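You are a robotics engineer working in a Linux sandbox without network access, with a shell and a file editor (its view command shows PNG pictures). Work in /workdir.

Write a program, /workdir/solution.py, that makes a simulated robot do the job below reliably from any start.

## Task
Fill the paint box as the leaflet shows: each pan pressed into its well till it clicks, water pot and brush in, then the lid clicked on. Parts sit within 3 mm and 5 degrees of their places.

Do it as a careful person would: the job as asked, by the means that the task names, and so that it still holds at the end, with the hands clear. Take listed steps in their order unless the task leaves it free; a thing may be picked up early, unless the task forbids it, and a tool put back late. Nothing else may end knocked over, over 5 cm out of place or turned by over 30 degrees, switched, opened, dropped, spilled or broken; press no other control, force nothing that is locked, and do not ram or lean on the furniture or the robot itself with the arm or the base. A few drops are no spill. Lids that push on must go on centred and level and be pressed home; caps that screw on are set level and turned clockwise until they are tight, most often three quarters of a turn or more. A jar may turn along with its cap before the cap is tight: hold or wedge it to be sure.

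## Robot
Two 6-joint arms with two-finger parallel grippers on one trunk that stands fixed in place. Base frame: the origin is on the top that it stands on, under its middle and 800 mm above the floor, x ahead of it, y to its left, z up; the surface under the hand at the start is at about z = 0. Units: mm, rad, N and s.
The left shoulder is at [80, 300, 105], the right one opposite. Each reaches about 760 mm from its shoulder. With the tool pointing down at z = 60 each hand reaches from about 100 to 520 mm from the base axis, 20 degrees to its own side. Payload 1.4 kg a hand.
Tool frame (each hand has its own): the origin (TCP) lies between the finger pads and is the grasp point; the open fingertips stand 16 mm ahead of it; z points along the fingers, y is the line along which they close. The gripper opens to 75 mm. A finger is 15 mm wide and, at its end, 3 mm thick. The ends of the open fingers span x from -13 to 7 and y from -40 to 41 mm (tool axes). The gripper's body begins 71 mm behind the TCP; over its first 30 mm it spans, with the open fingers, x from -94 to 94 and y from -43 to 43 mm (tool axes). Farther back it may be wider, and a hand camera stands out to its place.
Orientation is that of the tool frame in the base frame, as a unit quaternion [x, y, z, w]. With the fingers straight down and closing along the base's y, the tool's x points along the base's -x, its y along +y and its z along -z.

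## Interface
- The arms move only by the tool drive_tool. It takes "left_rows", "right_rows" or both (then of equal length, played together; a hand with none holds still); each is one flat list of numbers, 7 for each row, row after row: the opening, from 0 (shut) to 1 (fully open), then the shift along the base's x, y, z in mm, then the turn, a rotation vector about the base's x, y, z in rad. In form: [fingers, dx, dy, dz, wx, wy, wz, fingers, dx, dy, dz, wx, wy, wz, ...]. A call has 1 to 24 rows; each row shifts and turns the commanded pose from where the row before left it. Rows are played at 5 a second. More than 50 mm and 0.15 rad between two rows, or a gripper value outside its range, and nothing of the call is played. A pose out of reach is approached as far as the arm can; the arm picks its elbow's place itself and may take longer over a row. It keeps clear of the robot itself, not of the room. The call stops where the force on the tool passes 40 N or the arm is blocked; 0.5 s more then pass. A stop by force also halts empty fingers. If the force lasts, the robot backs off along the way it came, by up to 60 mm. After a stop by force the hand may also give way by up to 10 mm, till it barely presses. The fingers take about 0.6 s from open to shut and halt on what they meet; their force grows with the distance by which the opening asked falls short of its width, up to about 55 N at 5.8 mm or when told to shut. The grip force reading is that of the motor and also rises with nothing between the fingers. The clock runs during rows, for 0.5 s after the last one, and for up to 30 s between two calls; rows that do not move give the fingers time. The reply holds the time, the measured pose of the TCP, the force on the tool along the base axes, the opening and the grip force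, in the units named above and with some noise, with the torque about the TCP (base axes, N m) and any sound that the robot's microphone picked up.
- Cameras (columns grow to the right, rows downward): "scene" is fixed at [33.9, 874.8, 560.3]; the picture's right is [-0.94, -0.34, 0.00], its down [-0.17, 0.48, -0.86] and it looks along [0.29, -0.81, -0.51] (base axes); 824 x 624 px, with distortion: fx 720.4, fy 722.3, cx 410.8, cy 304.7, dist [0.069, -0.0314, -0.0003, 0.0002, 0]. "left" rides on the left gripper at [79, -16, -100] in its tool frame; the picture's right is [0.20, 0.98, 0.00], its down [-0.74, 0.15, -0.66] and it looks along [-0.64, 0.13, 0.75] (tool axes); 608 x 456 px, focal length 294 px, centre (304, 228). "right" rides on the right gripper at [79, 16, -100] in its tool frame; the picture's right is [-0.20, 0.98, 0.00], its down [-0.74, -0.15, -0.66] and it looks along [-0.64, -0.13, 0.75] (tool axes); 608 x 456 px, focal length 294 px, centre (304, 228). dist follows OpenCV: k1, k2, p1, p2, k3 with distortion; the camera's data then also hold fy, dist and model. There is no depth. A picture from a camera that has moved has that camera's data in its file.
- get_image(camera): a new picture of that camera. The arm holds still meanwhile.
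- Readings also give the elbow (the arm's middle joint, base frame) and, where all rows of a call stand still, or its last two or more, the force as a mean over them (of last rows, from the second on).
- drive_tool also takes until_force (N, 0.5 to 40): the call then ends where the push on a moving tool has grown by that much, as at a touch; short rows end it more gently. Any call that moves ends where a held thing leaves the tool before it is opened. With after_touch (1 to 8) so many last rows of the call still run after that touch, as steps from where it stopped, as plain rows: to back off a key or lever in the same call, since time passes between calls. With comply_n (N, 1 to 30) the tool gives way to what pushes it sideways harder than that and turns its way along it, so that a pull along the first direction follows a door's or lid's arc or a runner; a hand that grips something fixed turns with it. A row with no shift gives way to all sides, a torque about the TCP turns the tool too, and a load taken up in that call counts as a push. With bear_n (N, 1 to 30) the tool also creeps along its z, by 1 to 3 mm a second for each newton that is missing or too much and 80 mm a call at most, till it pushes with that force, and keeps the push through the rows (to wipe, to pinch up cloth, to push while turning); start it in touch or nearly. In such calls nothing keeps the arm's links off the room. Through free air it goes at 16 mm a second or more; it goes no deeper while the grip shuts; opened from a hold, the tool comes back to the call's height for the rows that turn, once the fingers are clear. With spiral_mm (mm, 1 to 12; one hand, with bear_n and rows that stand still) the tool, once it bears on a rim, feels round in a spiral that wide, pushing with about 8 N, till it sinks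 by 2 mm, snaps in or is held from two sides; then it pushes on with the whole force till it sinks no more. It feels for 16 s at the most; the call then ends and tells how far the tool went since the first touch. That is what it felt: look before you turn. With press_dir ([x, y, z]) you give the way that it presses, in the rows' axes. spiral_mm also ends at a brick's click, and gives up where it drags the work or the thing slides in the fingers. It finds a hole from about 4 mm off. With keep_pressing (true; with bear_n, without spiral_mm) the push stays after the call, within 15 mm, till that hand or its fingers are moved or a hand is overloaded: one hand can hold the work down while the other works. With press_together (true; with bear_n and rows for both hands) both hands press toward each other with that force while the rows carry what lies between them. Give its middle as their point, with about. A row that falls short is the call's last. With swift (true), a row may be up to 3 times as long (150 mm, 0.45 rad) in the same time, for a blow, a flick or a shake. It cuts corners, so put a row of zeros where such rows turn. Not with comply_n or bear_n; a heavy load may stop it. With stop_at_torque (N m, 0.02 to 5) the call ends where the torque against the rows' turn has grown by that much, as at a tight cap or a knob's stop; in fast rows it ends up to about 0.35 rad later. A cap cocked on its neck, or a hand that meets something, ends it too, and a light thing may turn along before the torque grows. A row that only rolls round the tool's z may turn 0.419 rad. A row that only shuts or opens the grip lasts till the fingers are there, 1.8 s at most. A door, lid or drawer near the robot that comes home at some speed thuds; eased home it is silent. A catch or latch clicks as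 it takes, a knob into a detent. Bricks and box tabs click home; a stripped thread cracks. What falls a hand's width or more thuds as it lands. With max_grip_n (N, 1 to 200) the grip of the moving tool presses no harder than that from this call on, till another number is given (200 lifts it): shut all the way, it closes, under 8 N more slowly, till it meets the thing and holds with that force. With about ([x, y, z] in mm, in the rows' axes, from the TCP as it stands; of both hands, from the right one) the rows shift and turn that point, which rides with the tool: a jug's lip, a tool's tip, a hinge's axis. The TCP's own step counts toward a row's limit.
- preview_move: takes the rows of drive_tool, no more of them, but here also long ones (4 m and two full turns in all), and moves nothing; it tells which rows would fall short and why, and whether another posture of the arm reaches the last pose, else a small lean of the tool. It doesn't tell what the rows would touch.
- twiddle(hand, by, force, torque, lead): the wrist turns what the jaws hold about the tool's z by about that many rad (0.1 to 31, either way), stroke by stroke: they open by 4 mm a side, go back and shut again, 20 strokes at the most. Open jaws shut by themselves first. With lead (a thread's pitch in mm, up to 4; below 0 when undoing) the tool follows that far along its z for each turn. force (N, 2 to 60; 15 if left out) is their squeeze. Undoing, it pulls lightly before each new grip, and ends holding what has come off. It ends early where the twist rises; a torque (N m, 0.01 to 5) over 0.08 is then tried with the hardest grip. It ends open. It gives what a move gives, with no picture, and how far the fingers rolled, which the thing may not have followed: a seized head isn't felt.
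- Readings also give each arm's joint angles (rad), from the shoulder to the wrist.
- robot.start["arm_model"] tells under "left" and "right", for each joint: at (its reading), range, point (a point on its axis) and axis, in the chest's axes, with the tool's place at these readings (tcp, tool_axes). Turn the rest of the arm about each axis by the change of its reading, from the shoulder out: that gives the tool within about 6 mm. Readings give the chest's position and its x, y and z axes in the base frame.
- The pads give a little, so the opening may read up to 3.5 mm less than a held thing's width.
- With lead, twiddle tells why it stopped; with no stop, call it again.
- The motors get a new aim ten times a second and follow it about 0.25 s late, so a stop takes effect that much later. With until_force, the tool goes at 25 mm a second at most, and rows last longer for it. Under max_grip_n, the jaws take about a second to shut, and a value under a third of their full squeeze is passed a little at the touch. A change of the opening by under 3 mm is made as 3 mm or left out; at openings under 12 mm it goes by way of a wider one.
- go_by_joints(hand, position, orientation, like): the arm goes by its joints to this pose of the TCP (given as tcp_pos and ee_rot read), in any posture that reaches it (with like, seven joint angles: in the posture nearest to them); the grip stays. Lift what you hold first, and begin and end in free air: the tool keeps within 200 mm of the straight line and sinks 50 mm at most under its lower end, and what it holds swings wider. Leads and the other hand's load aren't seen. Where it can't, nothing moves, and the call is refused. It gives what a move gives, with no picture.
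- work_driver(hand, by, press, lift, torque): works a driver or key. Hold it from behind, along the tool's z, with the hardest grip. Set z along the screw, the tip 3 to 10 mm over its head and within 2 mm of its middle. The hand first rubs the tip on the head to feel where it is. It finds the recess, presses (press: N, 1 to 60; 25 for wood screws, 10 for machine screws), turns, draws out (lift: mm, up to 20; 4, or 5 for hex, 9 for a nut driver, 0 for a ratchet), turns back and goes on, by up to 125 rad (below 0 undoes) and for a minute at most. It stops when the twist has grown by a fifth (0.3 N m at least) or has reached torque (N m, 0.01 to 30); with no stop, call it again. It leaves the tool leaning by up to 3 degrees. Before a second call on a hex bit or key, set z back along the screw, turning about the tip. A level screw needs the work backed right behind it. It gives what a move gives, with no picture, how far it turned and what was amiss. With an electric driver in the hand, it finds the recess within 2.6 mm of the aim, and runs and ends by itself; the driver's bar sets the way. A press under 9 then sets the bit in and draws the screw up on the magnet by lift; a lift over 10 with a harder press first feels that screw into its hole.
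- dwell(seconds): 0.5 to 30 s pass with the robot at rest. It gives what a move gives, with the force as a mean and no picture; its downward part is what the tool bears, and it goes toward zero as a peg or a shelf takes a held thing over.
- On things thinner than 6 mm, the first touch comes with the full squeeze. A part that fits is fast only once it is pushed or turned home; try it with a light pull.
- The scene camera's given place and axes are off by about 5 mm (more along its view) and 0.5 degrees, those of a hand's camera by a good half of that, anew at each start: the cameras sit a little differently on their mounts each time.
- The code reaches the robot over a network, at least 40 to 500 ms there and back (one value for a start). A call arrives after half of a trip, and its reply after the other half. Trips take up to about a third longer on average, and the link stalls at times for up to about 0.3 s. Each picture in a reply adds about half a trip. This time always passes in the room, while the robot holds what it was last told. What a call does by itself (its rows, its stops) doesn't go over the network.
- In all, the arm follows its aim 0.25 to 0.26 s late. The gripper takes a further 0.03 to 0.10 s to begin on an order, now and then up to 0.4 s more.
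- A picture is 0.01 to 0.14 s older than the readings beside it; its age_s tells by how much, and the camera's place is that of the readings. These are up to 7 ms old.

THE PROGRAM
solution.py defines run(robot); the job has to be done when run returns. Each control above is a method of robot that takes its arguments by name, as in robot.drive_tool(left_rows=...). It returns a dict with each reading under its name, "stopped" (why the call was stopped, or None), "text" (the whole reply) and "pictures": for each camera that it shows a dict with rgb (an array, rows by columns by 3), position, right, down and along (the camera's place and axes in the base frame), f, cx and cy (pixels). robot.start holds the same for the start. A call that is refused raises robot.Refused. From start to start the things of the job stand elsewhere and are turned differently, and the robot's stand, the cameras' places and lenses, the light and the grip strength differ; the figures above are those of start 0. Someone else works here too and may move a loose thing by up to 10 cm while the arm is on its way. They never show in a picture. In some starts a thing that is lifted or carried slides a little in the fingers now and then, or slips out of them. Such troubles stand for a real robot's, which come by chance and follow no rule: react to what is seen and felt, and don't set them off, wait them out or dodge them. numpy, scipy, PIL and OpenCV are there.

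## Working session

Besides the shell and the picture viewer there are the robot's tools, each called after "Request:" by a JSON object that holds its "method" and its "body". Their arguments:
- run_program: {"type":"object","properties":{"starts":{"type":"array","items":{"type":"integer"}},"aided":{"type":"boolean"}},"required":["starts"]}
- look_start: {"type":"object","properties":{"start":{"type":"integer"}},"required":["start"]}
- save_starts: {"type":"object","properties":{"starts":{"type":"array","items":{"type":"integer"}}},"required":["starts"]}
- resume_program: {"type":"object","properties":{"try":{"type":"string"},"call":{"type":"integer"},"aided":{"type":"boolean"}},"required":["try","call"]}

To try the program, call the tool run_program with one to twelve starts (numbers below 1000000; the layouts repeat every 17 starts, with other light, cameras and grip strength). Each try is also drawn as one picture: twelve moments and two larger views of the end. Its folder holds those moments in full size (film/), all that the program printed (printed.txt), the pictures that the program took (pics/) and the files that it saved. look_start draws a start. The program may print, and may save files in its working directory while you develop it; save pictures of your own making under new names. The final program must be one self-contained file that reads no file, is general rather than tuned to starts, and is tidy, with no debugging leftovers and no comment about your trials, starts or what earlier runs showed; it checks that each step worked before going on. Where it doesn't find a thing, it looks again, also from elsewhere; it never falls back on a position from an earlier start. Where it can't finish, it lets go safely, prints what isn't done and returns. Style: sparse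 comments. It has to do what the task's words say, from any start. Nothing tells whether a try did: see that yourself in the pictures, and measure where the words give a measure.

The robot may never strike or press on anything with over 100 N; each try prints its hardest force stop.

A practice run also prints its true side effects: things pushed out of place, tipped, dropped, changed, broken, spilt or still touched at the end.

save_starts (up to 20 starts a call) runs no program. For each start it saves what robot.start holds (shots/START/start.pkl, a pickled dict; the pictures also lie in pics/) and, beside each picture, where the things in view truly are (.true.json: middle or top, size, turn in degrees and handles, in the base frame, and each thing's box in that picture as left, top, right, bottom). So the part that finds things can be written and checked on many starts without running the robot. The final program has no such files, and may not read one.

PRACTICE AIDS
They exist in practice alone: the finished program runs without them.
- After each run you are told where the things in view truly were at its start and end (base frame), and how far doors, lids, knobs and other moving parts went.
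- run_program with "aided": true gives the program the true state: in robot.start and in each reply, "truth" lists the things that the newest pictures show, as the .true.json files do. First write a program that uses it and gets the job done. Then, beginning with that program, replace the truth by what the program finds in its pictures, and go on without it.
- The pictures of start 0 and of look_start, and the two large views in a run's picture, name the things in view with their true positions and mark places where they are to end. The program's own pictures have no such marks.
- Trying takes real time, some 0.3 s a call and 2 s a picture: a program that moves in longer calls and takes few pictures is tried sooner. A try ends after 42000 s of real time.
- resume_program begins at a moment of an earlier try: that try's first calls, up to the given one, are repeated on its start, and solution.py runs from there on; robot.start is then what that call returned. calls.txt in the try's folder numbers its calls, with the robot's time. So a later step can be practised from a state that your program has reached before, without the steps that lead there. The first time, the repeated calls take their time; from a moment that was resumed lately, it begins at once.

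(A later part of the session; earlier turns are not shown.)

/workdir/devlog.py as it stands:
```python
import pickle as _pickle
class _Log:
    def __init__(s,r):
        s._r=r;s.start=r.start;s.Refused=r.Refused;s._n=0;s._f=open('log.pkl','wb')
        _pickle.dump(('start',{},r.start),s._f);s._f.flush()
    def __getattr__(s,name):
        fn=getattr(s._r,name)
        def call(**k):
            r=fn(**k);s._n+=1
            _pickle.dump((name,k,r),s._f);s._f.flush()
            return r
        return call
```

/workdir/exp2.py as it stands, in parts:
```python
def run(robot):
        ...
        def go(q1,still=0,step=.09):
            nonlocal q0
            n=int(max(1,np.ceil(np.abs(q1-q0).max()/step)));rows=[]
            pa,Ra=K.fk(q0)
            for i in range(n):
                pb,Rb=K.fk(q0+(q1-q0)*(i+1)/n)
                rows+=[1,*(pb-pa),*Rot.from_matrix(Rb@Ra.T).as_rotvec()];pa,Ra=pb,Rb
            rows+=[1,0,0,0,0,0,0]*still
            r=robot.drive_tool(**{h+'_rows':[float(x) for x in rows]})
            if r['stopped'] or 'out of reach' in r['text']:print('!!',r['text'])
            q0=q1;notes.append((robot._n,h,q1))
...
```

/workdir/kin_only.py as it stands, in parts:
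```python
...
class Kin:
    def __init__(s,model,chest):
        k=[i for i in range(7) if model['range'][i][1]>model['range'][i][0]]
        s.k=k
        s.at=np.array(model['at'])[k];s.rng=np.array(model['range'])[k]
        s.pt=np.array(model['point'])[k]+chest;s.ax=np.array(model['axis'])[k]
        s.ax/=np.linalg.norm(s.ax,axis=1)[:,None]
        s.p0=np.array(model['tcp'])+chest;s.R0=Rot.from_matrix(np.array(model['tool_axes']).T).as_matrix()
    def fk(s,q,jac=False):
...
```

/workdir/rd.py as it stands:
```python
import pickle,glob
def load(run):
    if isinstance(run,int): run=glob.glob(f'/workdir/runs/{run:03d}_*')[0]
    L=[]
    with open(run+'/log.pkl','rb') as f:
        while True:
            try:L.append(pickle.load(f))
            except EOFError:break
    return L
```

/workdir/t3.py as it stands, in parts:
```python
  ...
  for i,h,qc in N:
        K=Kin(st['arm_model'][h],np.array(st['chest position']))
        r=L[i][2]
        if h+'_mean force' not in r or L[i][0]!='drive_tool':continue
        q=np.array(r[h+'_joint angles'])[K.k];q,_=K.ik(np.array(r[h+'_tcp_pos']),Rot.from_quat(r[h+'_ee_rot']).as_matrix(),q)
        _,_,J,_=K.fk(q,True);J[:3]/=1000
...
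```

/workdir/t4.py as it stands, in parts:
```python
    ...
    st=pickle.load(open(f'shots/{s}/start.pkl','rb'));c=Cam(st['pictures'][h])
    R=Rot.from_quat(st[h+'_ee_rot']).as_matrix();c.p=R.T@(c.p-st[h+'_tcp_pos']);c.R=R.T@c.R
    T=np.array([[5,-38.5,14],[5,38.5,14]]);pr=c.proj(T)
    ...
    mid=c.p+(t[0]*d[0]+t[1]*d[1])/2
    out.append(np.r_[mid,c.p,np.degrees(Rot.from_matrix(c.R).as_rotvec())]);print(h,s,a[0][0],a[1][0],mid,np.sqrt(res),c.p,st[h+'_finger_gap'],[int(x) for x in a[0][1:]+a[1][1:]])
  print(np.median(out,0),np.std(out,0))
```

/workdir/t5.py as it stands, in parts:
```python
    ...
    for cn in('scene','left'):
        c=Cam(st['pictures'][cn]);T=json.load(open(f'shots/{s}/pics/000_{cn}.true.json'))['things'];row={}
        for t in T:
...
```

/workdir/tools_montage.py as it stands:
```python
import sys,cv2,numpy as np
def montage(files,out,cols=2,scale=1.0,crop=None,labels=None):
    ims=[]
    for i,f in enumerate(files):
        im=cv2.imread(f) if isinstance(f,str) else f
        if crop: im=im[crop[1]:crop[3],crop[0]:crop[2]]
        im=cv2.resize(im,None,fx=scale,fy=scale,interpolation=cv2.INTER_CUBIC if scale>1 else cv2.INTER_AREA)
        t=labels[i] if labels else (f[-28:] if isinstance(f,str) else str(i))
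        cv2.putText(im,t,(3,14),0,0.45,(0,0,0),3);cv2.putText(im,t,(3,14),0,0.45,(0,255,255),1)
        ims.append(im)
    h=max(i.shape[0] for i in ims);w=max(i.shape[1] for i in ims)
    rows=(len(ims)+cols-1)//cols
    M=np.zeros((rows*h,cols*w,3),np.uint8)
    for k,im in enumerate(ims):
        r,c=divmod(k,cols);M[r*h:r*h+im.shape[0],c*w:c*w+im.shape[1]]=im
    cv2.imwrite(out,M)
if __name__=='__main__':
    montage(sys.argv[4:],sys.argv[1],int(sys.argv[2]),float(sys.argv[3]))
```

View /workdir/tmp/m.png

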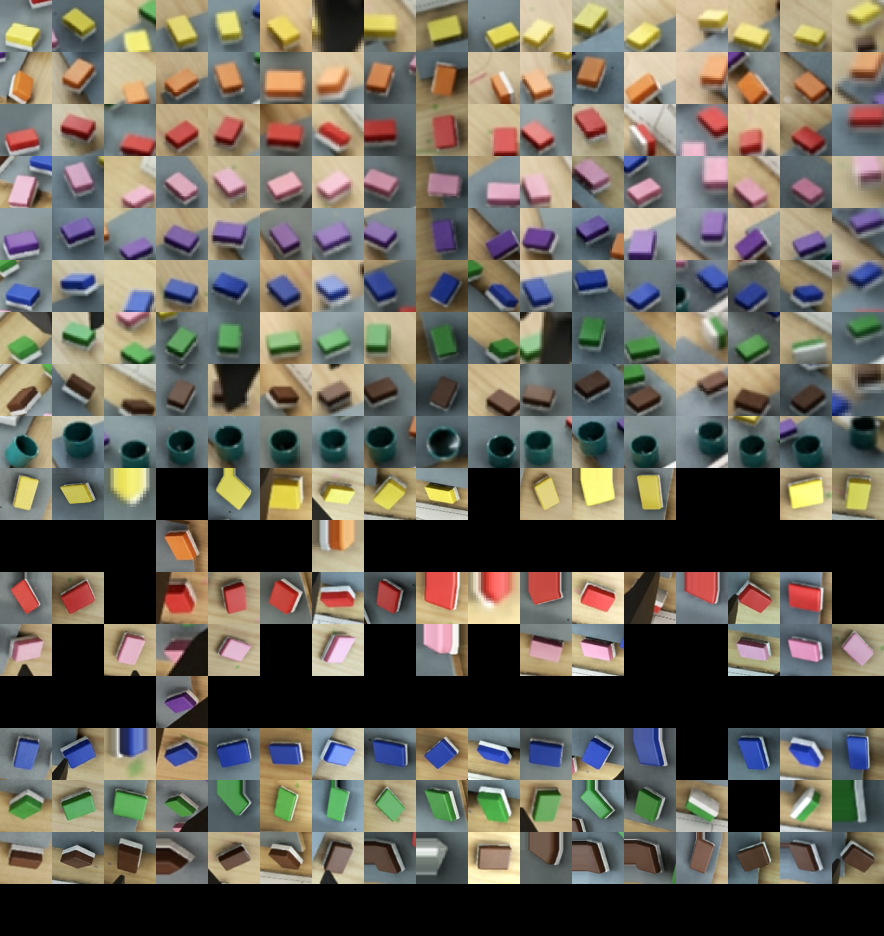

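```bash
cd /workdir; mkdir -p src; cat > src/a_base.py <<'E'
"""Fills the paint box: eight pans, the water pot, the brush and the lid. Units: mm, rad, N."""
import itertools

import cv2
import numpy as np
from scipy.ndimage import map_coordinates
from scipy.spatial.transform import Rotation

EX, EY, EZ = np.eye(3)


class Trouble(Exception):
    """A step did not work."""


def pose(p=(0, 0, 0), R=None):
    T = np.eye(4)
    T[:3, 3] = p
    if R is not None:
        T[:3, :3] = R
    return T


def spin(w):
    return Rotation.from_rotvec(w).as_matrix()


def turn(axis, degrees):
    return pose(R=spin(np.asarray(axis, float) * np.radians(degrees)))


def rotvec(R):
    return Rotation.from_matrix(R).as_rotvec()


def inv(T):
    return pose(-T[:3, :3].T @ T[:3, 3], T[:3, :3].T)


def apply(T, P):
    return np.asarray(P, float) @ T[:3, :3].T + T[:3, 3]


def offset(A, B):
    """Shift and turn, in world axes, that take pose A to pose B."""
    return np.r_[B[:3, 3] - A[:3, 3], rotvec(B[:3, :3] @ A[:3, :3].T)]


def nudged(T, d):
    return pose(T[:3, 3] + d[:3], spin(d[3:]) @ T[:3, :3])


def raised(T, dz):
    return pose((0, 0, dz)) @ T


def norm(v):
    return np.linalg.norm(v, axis=-1)


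def unit(v):
    return v / np.maximum(norm(v), 1e-9)[..., None]


def heading(T):
    return np.degrees(np.arctan2(T[1, 0], T[0, 0]))


def lean(T):
    return np.degrees(np.arccos(np.clip(T[2, 2], -1, 1)))


def flat(p, degrees):
    return pose(p) @ turn(EZ, degrees)


def ramp(x, low, high):
    return np.clip((x - low) / (high - low), 0, 1)


def corners(low, high):
    return np.array(list(itertools.product(*zip(low, high))), float)


def ring(radius, z, n=24):
    a = np.arange(n) * 2 * np.pi / n
    return np.c_[radius * np.cos(a), radius * np.sin(a), np.full(n, float(z))]


def picture_pose(picture):
    axes = np.array([picture["right"], picture["down"], picture["along"]], float).T
    return pose(picture["position"], spin(rotvec(axes)))


E
cat > src/b_arm.py <<'E'
class Arm:
    """One arm. Its poses are the best estimate of where the tool truly is, not the readings."""

    FRICTION = np.array([5.0, 17.0, 13.5, 12.0, 12.0, 14.0]) * 1e-3  # how far a joint trails its command
    STIFFNESS = np.array([80.0, 80.0, 80.0, 10.0, 10.0, 10.0])  # N m / rad
    LEVER = np.array([1, 1, 1, 200.0, 200.0, 200.0])

    def __init__(self, robot, side):
        self.robot, self.side = robot, side
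        self.sign = 1 if side == "left" else -1
        model = robot.start["arm_model"][side]
        chest = pose(robot.start["chest position"], np.array(robot.start["chest axes"], float).T)
        self.used = [i for i, (low, high) in enumerate(model["range"]) if high > low]
        self.zero = np.array(model["at"])[self.used]
        self.low, self.high = np.array(model["range"])[self.used].T
        self.points = apply(chest, model["point"])[self.used]
        self.axes = unit(np.array(model["axis"])[self.used]) @ chest[:3, :3].T
        self.cross = np.array([np.cross(np.eye(3), a) for a in self.axes])
        self.home = chest @ pose(model["tcp"], spin(rotvec(np.array(model["tool_axes"]).T)))
        self.bias = np.zeros(6)
        self.grip = 1.0
        self.sounds = ""
        self.take(robot.start)
        self.command = self.q.copy()
        self.synced = False
        self.read_mount = inv(self.fk(self.q)) @ picture_pose(robot.start["pictures"][side])
        self.mount = self.read_mount.copy()

    def fk(self, q, jacobian=False):
        a = np.asarray(q, float) - self.zero
        R, t = np.broadcast_to(np.eye(3), a.shape[:-1] + (3, 3)), np.zeros(a.shape[:-1] + (3,))
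        axes, points = [], []
        for i, K in enumerate(self.cross):
            axes.append(R @ self.axes[i])
            points.append(R @ self.points[i] + t)
            angle = a[..., i, None, None]
            R = R @ (np.eye(3) + np.sin(angle) * K + (1 - np.cos(angle)) * (K @ K))
            t = points[-1] - R @ self.points[i]
        T = np.zeros(a.shape[:-1] + (4, 4))
        T[..., :3, :3], T[..., :3, 3], T[..., 3, 3] = R @ self.home[:3, :3], R @ self.home[:3, 3] + t, 1
        if not jacobian:
            return T
        axes, points = np.stack(axes, -2), np.stack(points, -2)
        J = np.concatenate([np.cross(axes, T[..., None, :3, 3] - points), axes], -1)
        return T, np.swapaxes(J, -1, -2)

    def ik(self, T, q=None):
        """Joint angles for one pose or many, without regard to limits, and how far they miss."""
        T = np.asarray(T, float)
        if q is None:
            d = T[..., :2, 3] - 45 * T[..., :2, 0] - 165 * T[..., :2, 2] - self.points[0, :2]
            bearing = np.arctan2(d[..., 1], d[..., 0])
            roll = np.arctan2(T[..., 0, 1], T[..., 1, 1]) + bearing
            q = np.zeros(T.shape[:-2] + (6,)) + [0, 0.5, 1.5, 1.1, 1.57, 0]
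            q[..., 0] = bearing * self.axes[0, 2]
            q[..., 5] = -((roll + np.pi) % (2 * np.pi) - np.pi) * np.sign(self.axes[5, 2])
        q = np.zeros(T.shape[:-2] + (6,)) + q
        for _ in range(25):
            now, J = self.fk(q, True)
            e = np.concatenate([T[..., :3, 3] - now[..., :3, 3],
                                rotvec(T[..., :3, :3] @ np.swapaxes(now[..., :3, :3], -1, -2))], -1) * self.LEVER
            if norm(e).max() < 0.02:
                break
            J = J * self.LEVER[:, None]
            Jt = np.swapaxes(J, -1, -2)
            step = np.linalg.solve(Jt @ J + 60 * np.eye(6), Jt @ e[..., None])[..., 0]
            q = q + step * np.minimum(1, 0.4 / np.maximum(abs(step).max(-1, keepdims=True), 1e-9))
        return q, norm(e)

    def solve(self, T, q=None):
        """Readings at which the tool truly has pose T, and their room to the joints' ends (rad)."""
        q, miss = self.ik(T, None if q is None else q + self.bias)
        q = q - self.bias
        room = np.minimum(q - self.low, self.high - q)
        room[..., 2] = np.minimum(room[..., 2], 0.5 * (q[..., 2] - 0.3))
        return q, np.where(miss < 0.5, room.min(-1), -1.0)

    def take(self, reply):
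        s = self.side
        read = pose(reply[s + "_tcp_pos"], Rotation.from_quat(reply[s + "_ee_rot"]).as_matrix())
        self.q = self.ik(read, np.array(reply[s + "_joint angles"])[self.used])[0]
        self.gap = reply[s + "_finger_gap"]
        self.reply = reply

    @property
    def tool(self):
        return self.fk(self.q + self.bias)

    def sync(self):
        """Makes the commanded pose known again; the hand has to be free."""
        q = np.clip(self.q, self.low + 0.03, self.high - 0.03)
        T, like = self.fk(q), np.zeros(7)
        like[self.used] = q
        self.take(self.robot.go_by_joints(hand=self.side, position=T[:3, 3].tolist(), like=like.tolist(),
                                          orientation=Rotation.from_matrix(T[:3, :3]).as_quat().tolist()))
        self.command, self.synced = q, True

    def send(self, commands, **options):
        """Plays joint commands, one a row. Tells whether all were played."""
        commands = np.clip(commands, self.low + 0.004, self.high - 0.004)
        poses = self.fk(np.vstack([self.command, commands]))
        rows = []
        for A, B in zip(poses, poses[1:]):
            d = offset(A, B)
            n = int(max(norm(d[:3]) / 48, norm(d[3:]) / 0.145)) + 1
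            rows += [[self.grip, *(d / n)]] * n
        for i in range(0, len(rows), 24):
            reply = self.robot.drive_tool(**{self.side + "_rows": np.ravel(rows[i:i + 24]).tolist()}, **options)
            self.take(reply)
            self.sounds += " ".join(line for line in reply["text"].lower().split("\n") if "sound" in line or "heard" in line)
            if reply["stopped"] or "out of reach" in reply["text"]:
                self.command, self.synced = self.q.copy(), False
                return False
        self.command = commands[-1]
        return True

    def follow(self, path, still=2, push=None):
        """Runs along readings, each command leading by what the joint's friction will hold back."""
        lead, last, commands = self.command - self.q, self.q, []
        if push is not None:
            lead = lead - self.pushing
        self.pushing = np.zeros(6)
        for q in path:
            way = np.sign(q - last)
            want = way * np.clip(way * lead, self.FRICTION, 1.8 * self.FRICTION)
            moving = abs(q - last) > 3e-4
            lead = np.where(moving, want, np.clip(lead, -0.8 * self.FRICTION, 0.8 * self.FRICTION))
            last = np.where(moving, q, last)
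            commands.append(q + lead)
        return self.send(commands + commands[-1:] * still)

    def line(self, goal, step=30.0, start=None):
        """Readings along the straight way to a pose, or None where it leaves the reach."""
        A = self.tool if start is None else start
        d = offset(A, goal)
        n = int(max(norm(d[:3]) / step, norm(d[3:]) / min(0.12, step / 150))) + 1
        path, room = self.solve(np.array([nudged(A, d * (i + 1) / n) for i in range(n)]))
        return path if room[-1] > 0.005 and room.min() > -0.03 else None

    def move(self, goal, step=30.0, still=2):
        path = self.line(goal, step)
        if path is None:
            raise Trouble(f"the {self.side} hand cannot reach {goal[:3, 3].round()}")
        if not self.follow(path, still):
            raise Trouble(f"the {self.side} hand was stopped: {self.reply['stopped']}")

    def place(self, goal, step=8.0, within=0.5, tries=4):
        """Moves, then trims the readings until they are within so many mm."""
        for _ in range(tries):
            self.move(goal, step)
            d = offset(self.tool, goal)
            if norm(d[:3]) < within and norm(d[3:]) < 0.02 * within:
                break

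    def fingers(self, gap, force=None, rows=3):
        self.grip = float(np.clip(gap / 75, 0, 1))
        self.send([self.command] * rows, **({"max_grip_n": force} if force else {}))

    def look(self):
        picture = self.robot.get_image(camera=self.side)["pictures"][self.side]
        self.q = self.ik(picture_pose(picture) @ inv(self.read_mount), self.q)[0]
        return View(picture, self.tool @ self.mount, self)


E
cat > src/c_view.py <<'E'
class View:
    """A picture with its camera's pose."""

    def __init__(self, picture, T=None, arm=None):
        self.T = picture_pose(picture) if T is None else T
        self.arm = arm
        if arm:
            self.q, self.gap = arm.q.copy(), arm.gap
        self.rgb = cv2.GaussianBlur(np.asarray(picture["rgb"], np.float32), (0, 0), 0.7)
        self.f = np.array([picture["f"], picture.get("fy", picture["f"])])
        self.centre = np.array([picture["cx"], picture["cy"]])
        self.k = np.asarray(picture["dist"])[:2] if picture.get("dist") is not None else np.zeros(2)
        self.eye = self.T[:3, 3]

    def project(self, P):
        X = (np.asarray(P, float) - self.T[:3, 3]) @ self.T[:3, :3]
        xy = X[..., :2] / np.maximum(X[..., 2:], 1.0)
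        r2 = np.minimum((xy ** 2).sum(-1, keepdims=True), 1.5)
        return xy * (1 + self.k[0] * r2 + self.k[1] * r2 * r2) * self.f + self.centre

    def ray(self, uv):
        xy = seen = (np.asarray(uv, float) - self.centre) / self.f
        for _ in range(5):
            r2 = (xy ** 2).sum(-1, keepdims=True)
            xy = seen / (1 + self.k[0] * r2 + self.k[1] * r2 * r2)
        return unit(np.concatenate([xy, np.ones_like(xy[..., :1])], -1) @ self.T[:3, :3].T)

    def hit(self, uv, z):
        d = self.ray(uv)
        return self.T[:3, 3] + d * ((z - self.T[2, 3]) / np.minimum(d[..., 2:], -1e-3))

    def inside(self, uv, border=2):
        h, w = self.rgb.shape[:2]
        return (uv >= border).all(-1) & (uv[..., 0] < w - border) & (uv[..., 1] < h - border)

    def sample(self, image, P):
        """The picture's values at a grid of points in space."""
        uv = self.project(P).astype(np.float32)
        return cv2.remap(image, uv[..., 0], uv[..., 1], cv2.INTER_LINEAR)

    def across(self, X, tangent, outward):
        """Picture places of edge points, and the directions across the edge."""
        uv = self.project(X)
        t = unit(self.project(X + 0.3 * tangent) - uv)
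        n = np.c_[-t[:, 1], t[:, 0]]
        return uv, n * np.where(((self.project(X + 0.3 * outward) - uv) * n).sum(1) < 0, -1, 1)[:, None]


def profiles(image, uv, n, steps):
    t = np.c_[-n[:, 1], n[:, 0]]
    at = uv[:, None] + n[:, None] * steps[None, :, None]
    total = 0
    for s in (-1.2, 0, 1.2):
        p = (at + s * t[:, None]).astype(np.float32)
        total = total + cv2.remap(image, p[..., 0], p[..., 1], cv2.INTER_LINEAR, borderMode=cv2.BORDER_REPLICATE)
    return total / 3


def crest(g, k, climb=2):
    """The place of each row's peak next to index k, to a fraction of a step."""
    i = np.arange(len(k))
    k = np.clip(k, 1, g.shape[1] - 2)
    for _ in range(climb):
        k = np.clip(k + (g[i, k + 1] > g[i, k]) * 1 - (g[i, k - 1] > g[i, k]) * 1, 1, g.shape[1] - 2)
    a, b, c = g[i, k - 1], g[i, k], g[i, k + 1]
    return k + np.clip(0.5 * (a - c) / np.minimum(a - 2 * b + c, -1e-6), -0.6, 0.6)


class Prior:
    """What is known of a pose beforehand: spreads (mm, degrees) along the given axes."""

    def __init__(self, T, shift, degrees, axes=np.eye(3)):
        self.T = T
        self.W = np.kron(np.eye(2), axes.T) / np.r_[np.zeros(3) + shift, np.radians(np.zeros(3) + degrees)][:, None]

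    def cost(self, T):
        return float(((self.W @ offset(self.T, T)) ** 2).sum())


def adjust(T, view, P, found, n, weight, prior, scale):
    """Moves a pose so that its edge points P fall on the edges found. Gives pose, misses and information."""
    for _ in range(4):
        X = apply(T, P)
        uv = view.project(X)
        r = ((uv - found) * n).sum(1)
        g = np.stack([((view.project(X + 0.01 * e) - uv) * n).sum(1) * 100 for e in np.eye(3)], 1)
        J = np.c_[g, np.cross(X - T[:3, 3], g)]
        w = weight / (1 + (r / scale) ** 2) ** 2
        H = J.T @ (J * w[:, None]) + prior.W.T @ prior.W
        T = nudged(T, -np.linalg.solve(H, J.T @ (w * r) + prior.W.T @ prior.W @ offset(prior.T, T)))
    return T, ((view.project(apply(T, P)) - found) * n).sum(1), H


def outline(view, T, points, radius=0.0, spacing=3.0):
    """Points, tangents and normals, in the thing's frame, round the silhouette of a convex thing."""
    uv = view.project(apply(T, points))
    hull = cv2.convexHull(uv.astype(np.float32), returnPoints=False)[:, 0]
    a, b = points[hull], points[np.roll(hull, -1)]
    m = unit(np.cross(b - a, a - apply(inv(T), view.eye)))
    m *= np.sign(((a - points.mean(0)) * m).sum(1))[:, None]
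    length = norm(uv[np.roll(hull, -1)] - uv[hull])
    ends = np.cumsum(length)
    s = np.arange(0.5, max(ends[-1] / spacing, 16)) * min(spacing, ends[-1] / 16)
    k = np.minimum(np.searchsorted(ends, s), len(ends) - 1)
    f = 1 - (ends[k] - s) / np.maximum(length[k], 1e-6)
    return a[k] + (b - a)[k] * f[:, None] + radius * m[k], unit(b - a)[k], m[k]


def hull_mask(view, X, grow=0, mask=None):
    mask = np.zeros(view.rgb.shape[:2], np.uint8) if mask is None else mask
    hull = cv2.convexHull(np.round(np.clip(view.project(X), -3000, 3000) * 8).astype(np.int32))
    cv2.fillConvexPoly(mask, hull, 1, shift=3)
    if grow:
        cv2.polylines(mask, [hull], True, 1, 2 * grow + 1, shift=3)
    return mask


def masked(mask, uv):
    h, w = mask.shape
    return mask[np.clip(np.round(uv[..., 1]).astype(int), 0, h - 1), np.clip(np.round(uv[..., 0]).astype(int), 0, w - 1)] > 0


def fit_silhouette(view, member, T, points, radius, prior, hidden=None, reaches=(10, 6, 4, 3, 2.5)):
    """Fits a convex thing to a map of its colour. Gives the pose and the share of its outline that fits."""
    for reach in reaches:
        P, t, m = outline(view, T, points, radius)
        uv, n = view.across(apply(T, P), t @ T[:3, :3].T, m @ T[:3, :3].T)
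        steps = np.arange(-reach - 3, reach + 3.01, 0.5)
        M, C = profiles(member, uv, n, steps), profiles(view.rgb, uv, n, steps)
        total = np.cumsum(M, 1)
        drop = (2 * total[:, 6:-6] - total[:, :-12] - total[:, 12:]) / 6
        k = (drop * np.exp(-0.5 * (steps[6:-6] / reach) ** 2)).argmax(1)
        i = np.arange(len(k))
        contrast = unit(C[i, k + 2] - C[i, k + 11])
        slope = ((C[:, :-2] - C[:, 2:]) * contrast[:, None]).sum(-1)
        found = uv + n * (steps[1] + 0.5 * crest(slope, k + 5, 3))[:, None]
        free = view.inside(uv, 3)
        if hidden is not None:
            free &= ~masked(hidden, uv)
        ok = free & (drop[i, k] > 0.15)
        T, r, _ = adjust(T, view, P, found, n, ok * 1.5, prior, max(0.35 * reach, 1.0))
    return T, float((ok * np.exp(-0.5 * (r / 0.8) ** 2)).sum() / max(free.sum(), 0.4 * len(free)))


E
cat > t6.py <<'E'
exec(open('src/a_base.py').read()+open('src/b_arm.py').read()+open('src/c_view.py').read())
import pickle
from rd import load
from scipy.optimize import minimize
from tools_montage import montage
np.set_printoptions(precision=2,suppress=True,linewidth=200)
F=pickle.load(open('tmp/fits2.pkl','rb'))
HUE=dict(yellow=56,orange=27,red=2,pink=-28,purple=267,blue=227,green=122,brown=20)
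def member(v,n):
    h=cv2.cvtColor(v.rgb/255,cv2.COLOR_RGB2HSV);d=(h[...,0]-HUE[n]+180)%360-180
    return (ramp(-abs(d),-22,-12)*ramp(h[...,1],*((.1,.2) if n=='pink' else (.25,.4)))).astype(np.float32)
Ls={r:load(r) for r in('runs/004_start2','runs/004_start7')};S=[]
for f in F:
    L=Ls[f['run']];pic=L[f['i']][2]['pictures'][f['h']];v=View(pic,pose(f['c'].p,f['c'].R))
    for t in L[0][2]['truth']:
        n=t['name'].split()[0]
        if n in HUE and t['tilt']==0 and t['centre'][2]==17:
            T=flat(t['centre'],t['yaw']);uv=v.project(T[:3,3]);d=norm(T[:3,3]-v.eye)
            if v.inside(uv,35) and uv[1]<200 and d<290:S.append((v,member(v,n),T,n,d))
print(len(S))
def cake(a,b,z0,r):return corners((-a+r,-b+r,z0+(r if 0 else 0)),(a-r,b-r,8-r))
def score(x,show=False):
    a,b,z0,r=x;out=[];ims=[]
    for v,m,T,n,d in S:
        T2,q=fit_silhouette(v,m,T,cake(a,b,z0,r),r,Prior(T,[3,3,.7],[.4,.4,3]),reaches=(5,3,2.5));out.append(q)
        if show:
            uv=v.project(T2[:3,3]);im=cv2.resize(cv2.getRectSubPix(v.rgb,(80,80),tuple(uv.astype(float))),None,fx=4,fy=4,interpolation=cv2.INTER_CUBIC)[...,::-1].clip(0,255).astype(np.uint8).copy()
            for P in (outline(v,T2,cake(a,b,z0,r),r)[0],outline(v,T2,corners((-11,-16.5,-8),(11,16.5,-1)),0)[0]):
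              for p in v.project(apply(T2,P)):cv2.circle(im,tuple(np.round((p-uv+39.5)*4+1.5).astype(int)),1,(255,255,0),-1)
            ims.append(im)
    if show:montage(ims[::max(1,len(ims)//15)][:15],'tmp/m.png',5)
    return -np.mean(out)
S=S[:50]
s=minimize(score,[9.7,15.2,0,1.2],method='Nelder-Mead',options=dict(initial_simplex=np.array([9.7,15.2,0,1.2])+np.vstack([np.zeros(4),np.eye(4)*.7]),maxfev=70));print(s.x,s.fun);score(s.x,True)
E
time python3 t6.py
```

```text
27
[10.58 16.06 -1.07  1.74] -0.9347645570928664
real	0m9.418s
user	0m9.188s
sys	0m0.395s
```

View /workdir/tmp/m.png

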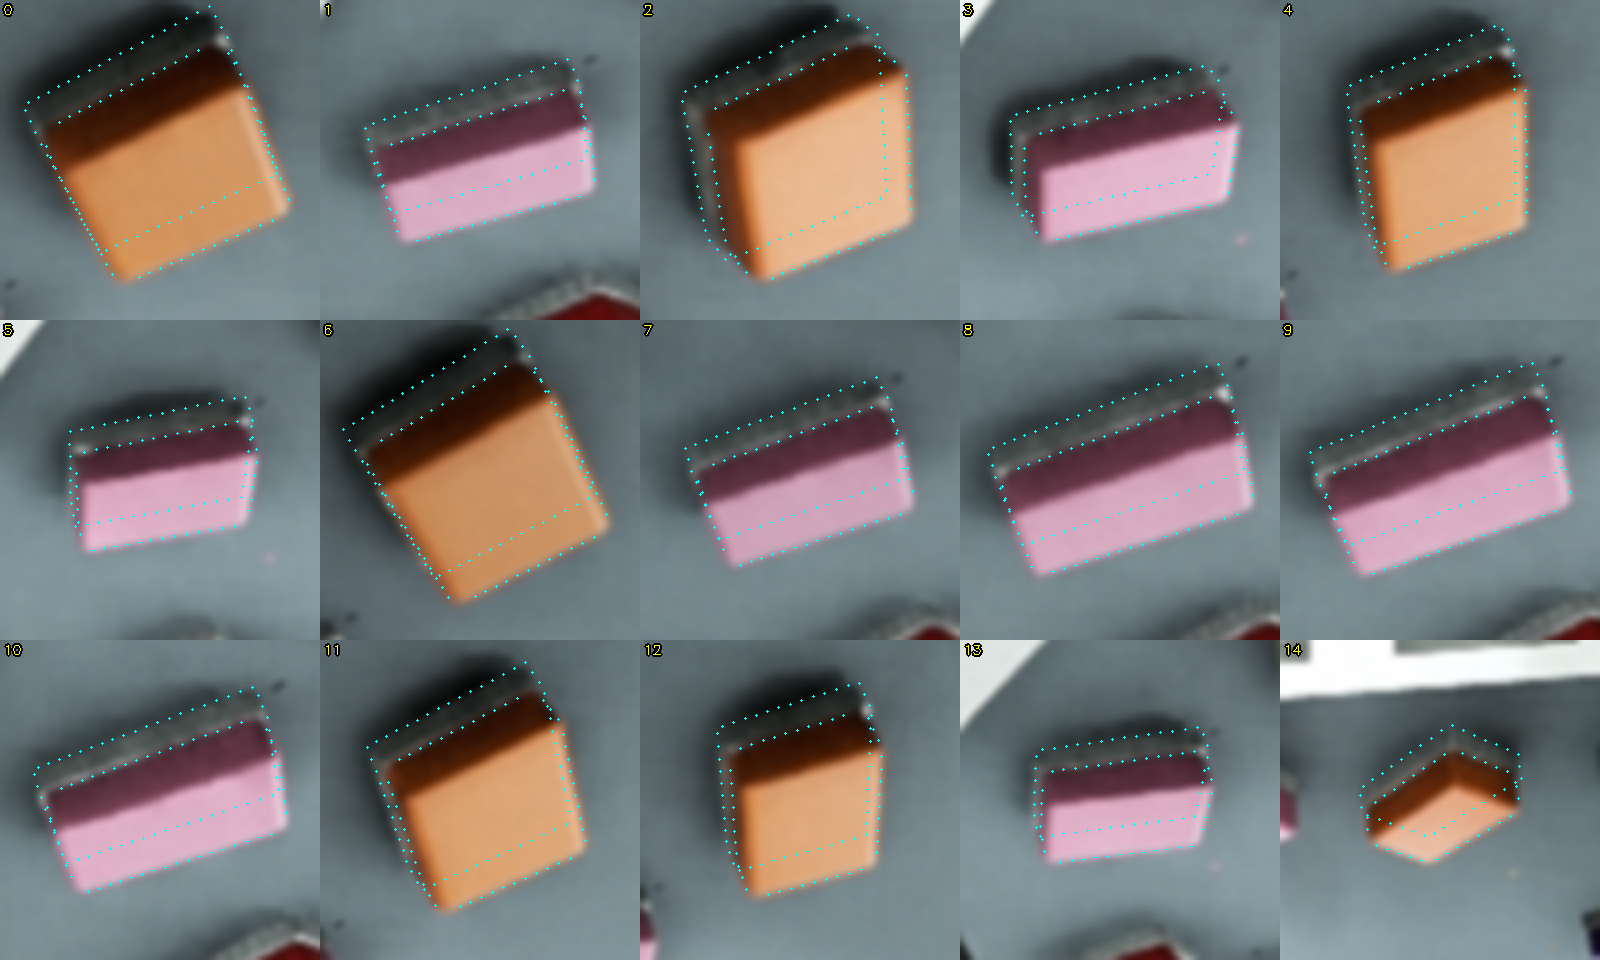

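```bash
cd /workdir
cat > src/d_box.py <<'E'
# The paint box, measured from the middle of its top; its x is short and points from the groove to the wells.
BOX_TOP, BOARD_TOP = 28.0, 9.0
BOX_HALF = np.array([59.4, 102.0])
WELLS = {colour: (x, 80.1 - 38 * i)
         for x, row in ((32.6, ("yellow", "orange", "red", "pink")), (-16.4, ("purple", "blue", "green", "brown")))
         for i, colour in enumerate(row)}
WELL_HALF, WELL_DEPTH = np.array([17.0, 11.5]), 6.0
POT_WELL, POT_WELL_RADIUS = (13.6, -74.9), 18.5
GROOVE, GROOVE_HALF = (-47.4, 0.1), np.array([6.6, 76.9])


def box_edges():
    """Points on the rims of the box's top, the way onto the white top from each, and whose rim it is."""
    rows = []

    def rectangle(name, middle, half, way):
        for axis, s in itertools.product((0, 1), (1, -1)):
            reach = half[1 - axis] - 1.8
            for t in np.linspace(-reach, reach, int(reach / 1.9) + 2):
                p, n = np.r_[middle, 0.0], np.zeros(3)
                p[axis] += s * half[axis]
                p[1 - axis] += t
                n[axis] = s * way
                rows.append((p, n, name))

    for colour, middle in WELLS.items():
        rectangle(colour, middle, WELL_HALF, 1)
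    rectangle("brush", GROOVE, GROOVE_HALF, 1)
    rectangle("rim", (0, 0), BOX_HALF, -1)
    rows += [(np.r_[POT_WELL, 0] + POT_WELL_RADIUS * n, n, "pot") for n in ring(1, 0, 28)]
    return tuple(np.array(column) for column in zip(*rows))


BOX_P, BOX_N, BOX_OWNER = box_edges()


def plan_grid(half_x, half_y, cell):
    return np.stack(np.meshgrid(np.arange(-half_x, half_x + 0.01, cell), np.arange(-half_y, half_y + 0.01, cell),
                                [0.0], indexing="ij"), -1)[:, :, 0]


def box_drawing(degrees, scale, half, cell):
    """How bright the box looks from above, turned and scaled."""
    P = apply(turn(EZ, -degrees), plan_grid(*half, cell))[..., :2] / scale
    image = np.where((abs(P) < BOX_HALF).all(-1), 1.0, 0.35)
    for middle in WELLS.values():
        image[(abs(P - middle) < WELL_HALF).all(-1)] = 0.72
    image[(abs(P - GROOVE) < GROOVE_HALF).all(-1) | (norm(P - POT_WELL) < POT_WELL_RADIUS)] = 0.75
    return image.astype(np.float32)


def detail(image, valid, width):
    valid = valid.astype(np.float32)
    mean = cv2.GaussianBlur(image * valid, (0, 0), width) / np.maximum(cv2.GaussianBlur(valid, (0, 0), width), 1e-3)
    return (image - mean) * valid


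def match_box(view, T, spread, angles, scales=(1.0,), cell=1.5):
    """The level box pose within so many mm of T that agrees best with the picture."""
    half = (78, 120) if max(np.abs(angles)) < 15 else (135, 135)
    seen = view.sample(view.rgb.min(2), apply(T, plan_grid(half[0] + spread, half[1] + spread, cell)))
    seen = detail(seen, seen > 40, 9 / cell)
    best = (-np.inf,)
    for a, s in itertools.product(angles, scales):
        drawing = box_drawing(a, s, half, cell)
        _, value, _, at = cv2.minMaxLoc(cv2.matchTemplate(seen, detail(drawing, drawing > 0, 9 / cell), cv2.TM_CCORR))
        best = max(best, (value / s, a, s, at))
    _, a, s, at = best
    found = T @ flat((at[1] * cell - spread, at[0] * cell - spread, 0), a)
    return pose(view.eye + (found[:3, 3] - view.eye) / s, found[:3, :3])


def fit_box(view, T, filled=(), hidden=None, reaches=(7, 5, 3, 2, 2)):
    """Fits the box's rims. Gives the pose, the number and share of edge points that fit, and the information."""
    grey = view.rgb.min(2)
    prior = Prior(T, 15, 4)
    for reach in reaches:
        uv, n = view.across(apply(T, BOX_P), np.cross(BOX_N, EZ) @ T[:3, :3].T, BOX_N @ T[:3, :3].T)
        free = view.inside(uv, 4) & ~np.isin(BOX_OWNER, list(filled))
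        if hidden is not None:
            free &= ~masked(hidden, uv)
        if free.sum() < 30:
            return T, 0, 0.0, None
        steps = np.arange(-reach - 2, reach + 2.01, 0.5)
        p = profiles(grey, uv, n, steps)
        white = np.percentile(p[free].max(1), 60)
        slope = p[:, 3:-1] - p[:, 1:-3]
        score = ((np.minimum(slope, 0.12 * white) + 0.1 * slope) * (p[:, 4:] > 0.7 * white)
                 * np.exp(-0.6 * (steps[2:-2] / reach) ** 2))
        found = uv + n * (steps[2] + 0.5 * crest(slope, score.argmax(1)))[:, None]
        ok = free & (score.max(1) > 0.02 * white)
        T, r, H = adjust(T, view, BOX_P, found, n, ok * 2.0, prior, max(0.25 * reach, 0.7))
    good = int((ok & (abs(r) < 0.9)).sum())
    return T, good, good / free.sum(), H


TIP = np.array([8.0, 38.5, 13.0])  # where the silhouette of an open finger peaks, in the tool's frame


def tip_middle(view, arm):
    """Where the picture shows the point between the open fingertips, by the camera's given mount."""
    seen = View.__new__(View)
    seen.__dict__.update(view.__dict__, T=arm.read_mount)
    tips = TIP * [[1, -1, 1], [1, 1, 1]] + np.outer([-1, 1], EY) * (view.gap - 75) / 2
    peaks = []
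    for u, v in np.round(seen.project(tips)).astype(int):
        patch = cv2.resize(view.rgb[v - 20:v + 34, u - 24:u + 25].max(2), None, fx=4, fy=4)
        dark, light = np.percentile(patch[140:], 10), np.percentile(patch[:90], 40)
        labels = cv2.connectedComponents((patch < (dark + light) / 2).astype(np.uint8))[1]
        if light < dark + 60 or not labels[-1].any():
            return None
        rows, columns = np.nonzero(labels == np.bincount(labels[-1][labels[-1] > 0]).argmax())
        peaks.append([u - 24.4 + columns[rows < rows.min() + 6].mean() / 4, v - 20.5 + rows.min() / 4])
    d = seen.ray(np.array(peaks))
    t = np.linalg.lstsq(np.c_[d[0], -d[1]], tips[0] - tips[1], rcond=None)[0]
    middle = seen.T[:3, 3] + t @ d / 2
    if norm(t[0] * d[0] - t[1] * d[1] - tips[0] + tips[1]) > 1.0 or norm(middle - TIP * [1, 0, 1]) > 14:
        return None
    return middle


class Calibration:
    """Kalman filter for both arms' joint offsets and the box's place, fed with sightings of the box."""

    def __init__(self, arms, box):
        self.arms, self.box = arms, box
        self.P = np.diag(np.r_[np.tile([0.025, 0.025, 0.025, 0.035, 0.025, 0.025], 2), 12, 12, 0.03] ** 2)

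    def add(self, view, seen, information):
        """Takes in a sighting; gives it back in the corrected arm's terms."""
        arm = view.arm
        relative = inv(view.T) @ seen
        T, J = arm.fk(view.q + arm.bias, True)
        seen = T @ arm.mount @ relative
        J[:3] += np.cross(J[3:].T, seen[:3, 3] - T[:3, 3]).T
        first = 6 * self.arms.index(arm)
        H = np.zeros((6, 15))
        H[:, first:first + 6], H[[0, 1, 5], [12, 13, 14]] = J, -1
        noise = 2 * np.linalg.inv(information) + 0.005 ** 2 * J @ J.T + np.diag([0.3] * 3 + [1e-5] * 3)
        miss = offset(seen, self.box)
        if miss @ np.linalg.solve(H @ self.P @ H.T + noise, miss) > 30:
            self.P[12:, 12:] += np.diag([30.0, 30.0, 0.2]) ** 2
        K = self.P @ H.T @ np.linalg.inv(H @ self.P @ H.T + noise)
        change = K @ miss
        self.P = (np.eye(15) - K @ H) @ self.P
        for i, each in enumerate(self.arms):
            each.bias = each.bias + change[6 * i:6 * i + 6]
        self.box = nudged(self.box, np.r_[change[12:14], 0, 0, 0, change[14]])
        view.place(arm.fk(view.q + arm.bias) @ arm.mount)
        return view.T @ relative


E
python3 - <<'E'
import re
s=open('/workdir/src/c_view.py').read()
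s=s.replace("""        self.T = picture_pose(picture) if T is None else T
        self.arm = arm""","""        self.place(picture_pose(picture) if T is None else T)
        self.arm = arm""").replace("""        self.eye = self.T[:3, 3]

""","""
    def place(self, T):
        self.T, self.eye = T, T[:3, 3]

""")
open('/workdir/src/c_view.py','w').write(s)
s=open('/workdir/src/b_arm.py').read()
s=s.replace("def follow(self, path, still=2, push=None):","def follow(self, path, still=2):").replace("""        if push is not None:
            lead = lead - self.pushing
        self.pushing = np.zeros(6)
""","")
open('/workdir/src/b_arm.py','w').write(s)
E
cat > exp3.py <<'E'
DOWN=pose(R=np.diag([-1.,1,-1]))
HUE=dict(yellow=56,orange=27,red=2,pink=-28,purple=267,blue=227,green=122,brown=20)
CAKE=corners((-9,-14.5,-1.2),(9,14.5,6.5))
def member(v,n):
    h=cv2.cvtColor(v.rgb/255,cv2.COLOR_RGB2HSV);d=(h[...,0]-HUE[n]+180)%360-180
    if n=='yellow': return (ramp(-abs(d),-12,-8)*ramp(h[...,1],.25,.4)).astype(np.float32)
    return (ramp(-abs(d),-22,-12)*ramp(h[...,1],*((.1,.2) if n=='pink' else (.25,.4)))).astype(np.float32)
def fmask(v,arm):
    m=None
    for s in(1,-1):
        g=v.gap/2
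        P=[(x,s*(g+y),z) for x,y,z in[(8,0,14),(8,2,14),(-7,0,16),(-7,2,16),(8,6,-7),(8,0,-60),(8,22,-60),(-90,0,-60),(-90,10,-60)]]
        m=hull_mask(v,apply(v.T@inv(arm.mount),P),3,m)
    return m
def run(robot):
    np.set_printoptions(precision=1,suppress=True,linewidth=200)
    robot=_Log(robot);st=robot.start
    arms=[Arm(robot,'left'),Arm(robot,'right')];a=arms[0]
    tr=lambda n:[t for t in a.reply['truth'] if t['name'].startswith(n)][0]
    b=tr('short')['centre'];cal=Calibration(arms,flat((b[0]-125,b[1],28),0))
    a.sync();mids=[];views=[]
    for p,yaw in(((-20,90,110),-20),((0,20,105),-80),((0,0,90),-10)):
        a.move(flat(apply(cal.box,p),yaw)@DOWN,still=3);v=a.look();views.append(v);m=tip_middle(v,a);print('tip',m)
        if m is not None:mids.append(m)
    a.mount=pose(TIP*[1,0,1]-np.median(mids,0))@a.read_mount
    for v in views:
        v.place(a.fk(v.q+a.bias)@a.mount);hid=fmask(v,a)
        T,n,sh,H=fit_box(v,match_box(v,cal.box,30,range(-6,7,3),(.93,1,1.07)),(),hid);print(n,sh,offset(cal.box,T)*[1,1,1,57,57,57])
        cal.add(v,T,H);print(a.bias*1000,cal.box[:3,3])
    filled=[]
    for name,wide,err in(('yellow',0,(0,0)),('red',1,(0,0)),('purple',0,(1.2,0)),('green',1,(0,1.2)),('blue',0,(0,2.2)),('pink',0,(0,0))):
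        print('=====',name)
        t=[t for t in st['truth'] if t['name'].startswith(name)][0];Tp=flat(t['centre'],t['yaw'])
        G=flat((0,0,16.5),0 if wide else 90)@DOWN
        def pick(T):
            c=[T,T@turn(EZ,180)];want=-50 if wide else -20
            return min(c,key=lambda T:abs((heading(T@G@DOWN)-want+180)%360-180))
        Tp=pick(Tp);a.grip=(50 if wide else 40)/75
        a.move(raised(Tp@G,60));a.place(raised(Tp@G,35),within=1.5)
        for it in range(2):
            v=a.look();T2,q=fit_silhouette(v,member(v,name),Tp,CAKE,1.5,Prior(Tp,[15,15,4],[1,1,10]),fmask(v,a),(20,12,8,5,3,2.5));print('pan',q,offset(Tp,T2)*[1,1,1,57,57,57]);Tp=T2
            a.place(raised(Tp@G,12 if it==0 else 0));print('  at',offset(raised(Tp@G,12 if it==0 else 0),a.tool)*[1,1,1,57,57,57])
        a.fingers(0,30,6);print('gap',a.gap,a.reply['left_finger_force'],a.reply['left_force'])
        a.move(raised(a.tool,50));hold=inv(G)
        Tw=pick(cal.box@flat((*WELLS[name],8-WELL_DEPTH),90));rel=inv(cal.box)@Tw
        a.move(raised(Tw@G,50));a.place(raised(Tw@G,20),within=1.5)
        for it,dz in enumerate((9,8.5,8.5)):
            v=a.look();hid=fmask(v,a);tool=a.tool
            T2,q=fit_silhouette(v,member(v,name),tool@hold,CAKE,1.5,Prior(tool@hold,[3,.5,3],[1,8,1],tool[:3,:3]),hid,(8,5,3,2.5));hold=inv(tool)@T2
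            hull_mask(v,apply(T2,corners((-11,-16.5,-8),(11,16.5,8))),3,hid)
            for f in filled:hull_mask(v,apply(cal.box@flat((*WELLS[f],2),90),corners((-11,-16.5,-2),(11,16.5,8))),4,hid)
            T,n,sh,H=fit_box(v,cal.box,filled,hid,(10,7,5,3,2,2));T=cal.add(v,T,H)
            Tw=T@pose((*err,0))@rel
            print('hold',round(q,2),offset(inv(G),hold)*[1,1,1,57,57,57],'box',n,round(sh,2),'pan-well',offset(Tw,a.tool@hold)*[1,1,1,57,57,57],'true',tr(name)['centre'],tr(name)['yaw'],tr(name)['tilt'])
            if it<2:a.place(raised(Tw@inv(hold),dz),within=.3)
        goal=Tw@inv(hold)
        for dz in(5,2,0):
            a.move(raised(goal,dz),step=2);print(' dz',dz,offset(goal,a.tool)*[1,1,1,57,57,57],a.reply['left_force'],tr(name)['centre'],tr(name)['tilt'],a.reply['text'].count('\n'))
        base=a.command.copy();J=a.fk(a.q,True)[1];tip=(a.tool@hold)[:3,3]-a.tool[:3,3]
        tau=(J[:3]+np.cross(J[3:].T,tip).T).T@[0,0,-1]/1000/a.STIFFNESS;f0=0
        for f in(4,8,12,16,20,25,30):
            a.send([base+tau*x for x in np.linspace(f0,f,3)[1:]]+[base+tau*f]*2);f0=f
            print(' F',f,offset(goal,a.tool)*[1,1,1,57,57,57],a.reply['left_force'],tr(name)['centre'],tr(name)['tilt'],[l for l in a.reply['text'].split('\n') if not l.startswith(('left','right','chest','time'))],a.reply['stopped'])
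        a.look()
        a.send([base+tau*x for x in np.linspace(30,0,5)]);a.fingers(a.gap+8,rows=4)
        a.move(raised(a.tool,40),step=10);a.look();print('end',tr(name),cal.box[:3,3]);filled.append(name)
        a.move(raised(a.tool,30))
E
cat src/a_base.py src/b_arm.py src/c_view.py src/d_box.py devlog.py exp3.py > solution.py; python3 -c "import solution"
```

```text
(no output)
```

Request:
{"method": "run_program", "body": {"starts": [4], "aided": true}}

```text
start 4: the program crashed; ended at 10 s after 7 calls; force stops 0; side effects: none; picture: runs/005_start4/film.png
truly, at the start (base frame, mm): little water pot middle [215.0, 228.0, 23.0], turned 83.0 degrees; short mop brush middle [410.0, 50.0, 23.0], turned 54.0 degrees; yellow paint pan middle [344.0, 289.0, 17.0], turned -26.0 degrees; orange paint pan middle [294.0, 199.0, 17.0], turned 159.0 degrees; red paint pan middle [409.0, 388.0, 8.0], turned 122.0 degrees; pink paint pan middle [342.0, 410.0, 8.0], turned -4.0 degrees; purple paint pan middle [210.0, 339.0, 17.0], turned 42.0 degrees; blue paint pan middle [391.0, 278.0, 17.0], turned -157.0 degrees; green paint pan middle [348.0, 206.0, 17.0], turned -42.0 degrees; brown paint pan middle [471.0, 431.0, 8.0], turned -130.0 degrees; paint box lid middle [317.0, -191.0, 37.0], turned 131.0 degrees; paint dish middle [550.0, -340.0, 11.0], turned 90.0 degrees; paint dish middle [560.0, -245.0, 11.0], turned 90.0 degrees; paint box leaflet middle [625.0, 247.0, 133.0], turned -88.0 degrees; blunt pencil middle [364.0, -490.0, 3.0], turned 95.0 degrees; paint dish middle [550.0, -150.0, 11.0], turned 90.0 degrees
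truly, at the end (base frame, mm): little water pot middle [215.0, 228.0, 23.0], turned 83.0 degrees; short mop brush middle [410.0, 50.0, 23.0], turned 54.0 degrees; yellow paint pan middle [344.0, 289.0, 17.0], turned -26.0 degrees; orange paint pan middle [294.0, 199.0, 17.0], turned 159.0 degrees; red paint pan middle [409.0, 388.0, 8.0], turned 122.0 degrees; pink paint pan middle [342.0, 410.0, 8.0], turned -4.0 degrees; purple paint pan middle [210.0, 339.0, 17.0], turned 42.0 degrees; blue paint pan middle [391.0, 278.0, 17.0], turned -157.0 degrees; green paint pan middle [348.0, 206.0, 17.0], turned -42.0 degrees; paint box lid middle [317.0, -191.0, 37.0], turned 131.0 degrees; porcelain paint box middle [285.0, 50.0, 19.0], turned -90.0 degrees; paint box board middle [335.0, 50.0, 11.0], turned -90.0 degrees; paint dish middle [550.0, -340.0, 11.0], turned 90.0 degrees; paint dish middle [560.0, -245.0, 11.0], turned 90.0 degrees; blunt pencil middle [364.0, -490.0, 3.0], turned 95.0 degrees; paint dish middle [550.0, -150.0, 11.0], turned 90.0 degrees
tip None
tip None
tip None
  return _methods._mean(a, axis=axis, dtype=dtype,
  ret = ret.dtype.type(ret / rcount)
solution.py:368: RuntimeWarning: invalid value encountered in cast
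  hull = cv2.convexHull(np.round(np.clip(view.project(X), -3000, 3000) * 8).astype(np.int32))
solution.py:377: RuntimeWarning: invalid value encountered in cast
  return mask[np.clip(np.round(uv[..., 1]).astype(int), 0, h - 1), np.clip(np.round(uv[..., 0]).astype(int), 0, w - 1)] > 0
0 0.0 [nan nan nan  0.  0.  6.]
Traceback (most recent call last):
ValueError: not enough values to unpack (expected 2, got 0)

During handling of the above exception, another exception occurred:

Traceback (most recent call last):
  File "solution.py", line 594, in run
    cal.add(v,T,H);print(a.bias*1000,cal.box[:3,3])
    ~~~~~~~^^^^^^^
  File "solution.py", line 540, in add
    noise = 2 * np.linalg.inv(information) + 0.005 ** 2 * J @ J.T + np.diag([0.3] * 3 + [1e-5] * 3)
                ~~~~~~~~~~~~~^^^^^^^^^^^^^
numpy.linalg.LinAlgError: 0-dimensional array given. Array must be at least two-dimensional
```

```bash
cd /workdir; cat > dev.py <<'E'
import glob,sys,pickle,json
from rd import load
from tools_montage import montage
for _f in sorted(glob.glob('/workdir/src/*.py')): exec(compile(open(_f).read(),_f,'exec'))
np.set_printoptions(precision=1,suppress=True,linewidth=200)
class Fake:
    def __init__(s,st):s.start=st
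def views(run,side=None):
    L=load(run);arms={h:Arm(Fake(L[0][2]),h) for h in('left','right')};out=[]
    for i,(n,k,r) in enumerate(L):
        if 'left_tcp_pos' in r:
            for a in arms.values():a.take(r)
        if n=='get_image' and k['camera'] in arms and side in(None,k['camera']):
            a=arms[k['camera']];p=r['pictures'][a.side];a.q=a.ik(picture_pose(p)@inv(a.read_mount),a.q)[0]
            v=View(p,a.tool@a.mount,a);v.i=i;v.truth=r.get('truth');out.append(v)
    return arms,out,L
def bgr(v):return np.ascontiguousarray(v.rgb[...,::-1].clip(0,255).astype(np.uint8))
E
cat > t7.py <<'E'
from dev import *
arms,V,L=views(5)
a=arms['left'];print(a.read_mount)
import pdb
src=open('src/d_box.py').read().replace("""        if light < dark""","""        print(u,v,dark,light)\n        if light < dark""").replace("    if norm(t[0]","    print(peaks,middle,norm(t[0] * d[0] - t[1] * d[1] - tips[0] + tips[1]))\n    if norm(t[0]")
exec(src)
for v in V:print(tip_middle(v,a))
E
python3 t7.py
```

```text
[[  0.2  -0.7  -0.6  78.9]
 [  1.    0.2   0.1 -15.8]
 [  0.   -0.7   0.8 -98.9]
 [  0.    0.    0.    1. ]]
219 171 28.822483 182.47884
388 201 25.46949 104.36885
[[np.float64(216.6449438202247), np.float64(167.5)], [np.float64(398.07933884297523), np.float64(180.5)]] [16.8 -0.3  9. ] 8.130074782626988
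None
219 171 44.08689 158.30832
388 201 29.229206 111.75831
[[np.float64(204.20245901639345), np.float64(150.5)], [np.float64(381.0423076923077), np.float64(196.25)]] [15.2 -5.9  9.6] 5.655245006251288
None
219 171 25.95098 163.23465
388 201 24.76698 175.1457
[[np.float64(216.77676767676766), np.float64(167.5)], [np.float64(383.0602272727273), np.float64(180.5)]] [10.2 -2.4 19.2] 7.626493163999551
None
```

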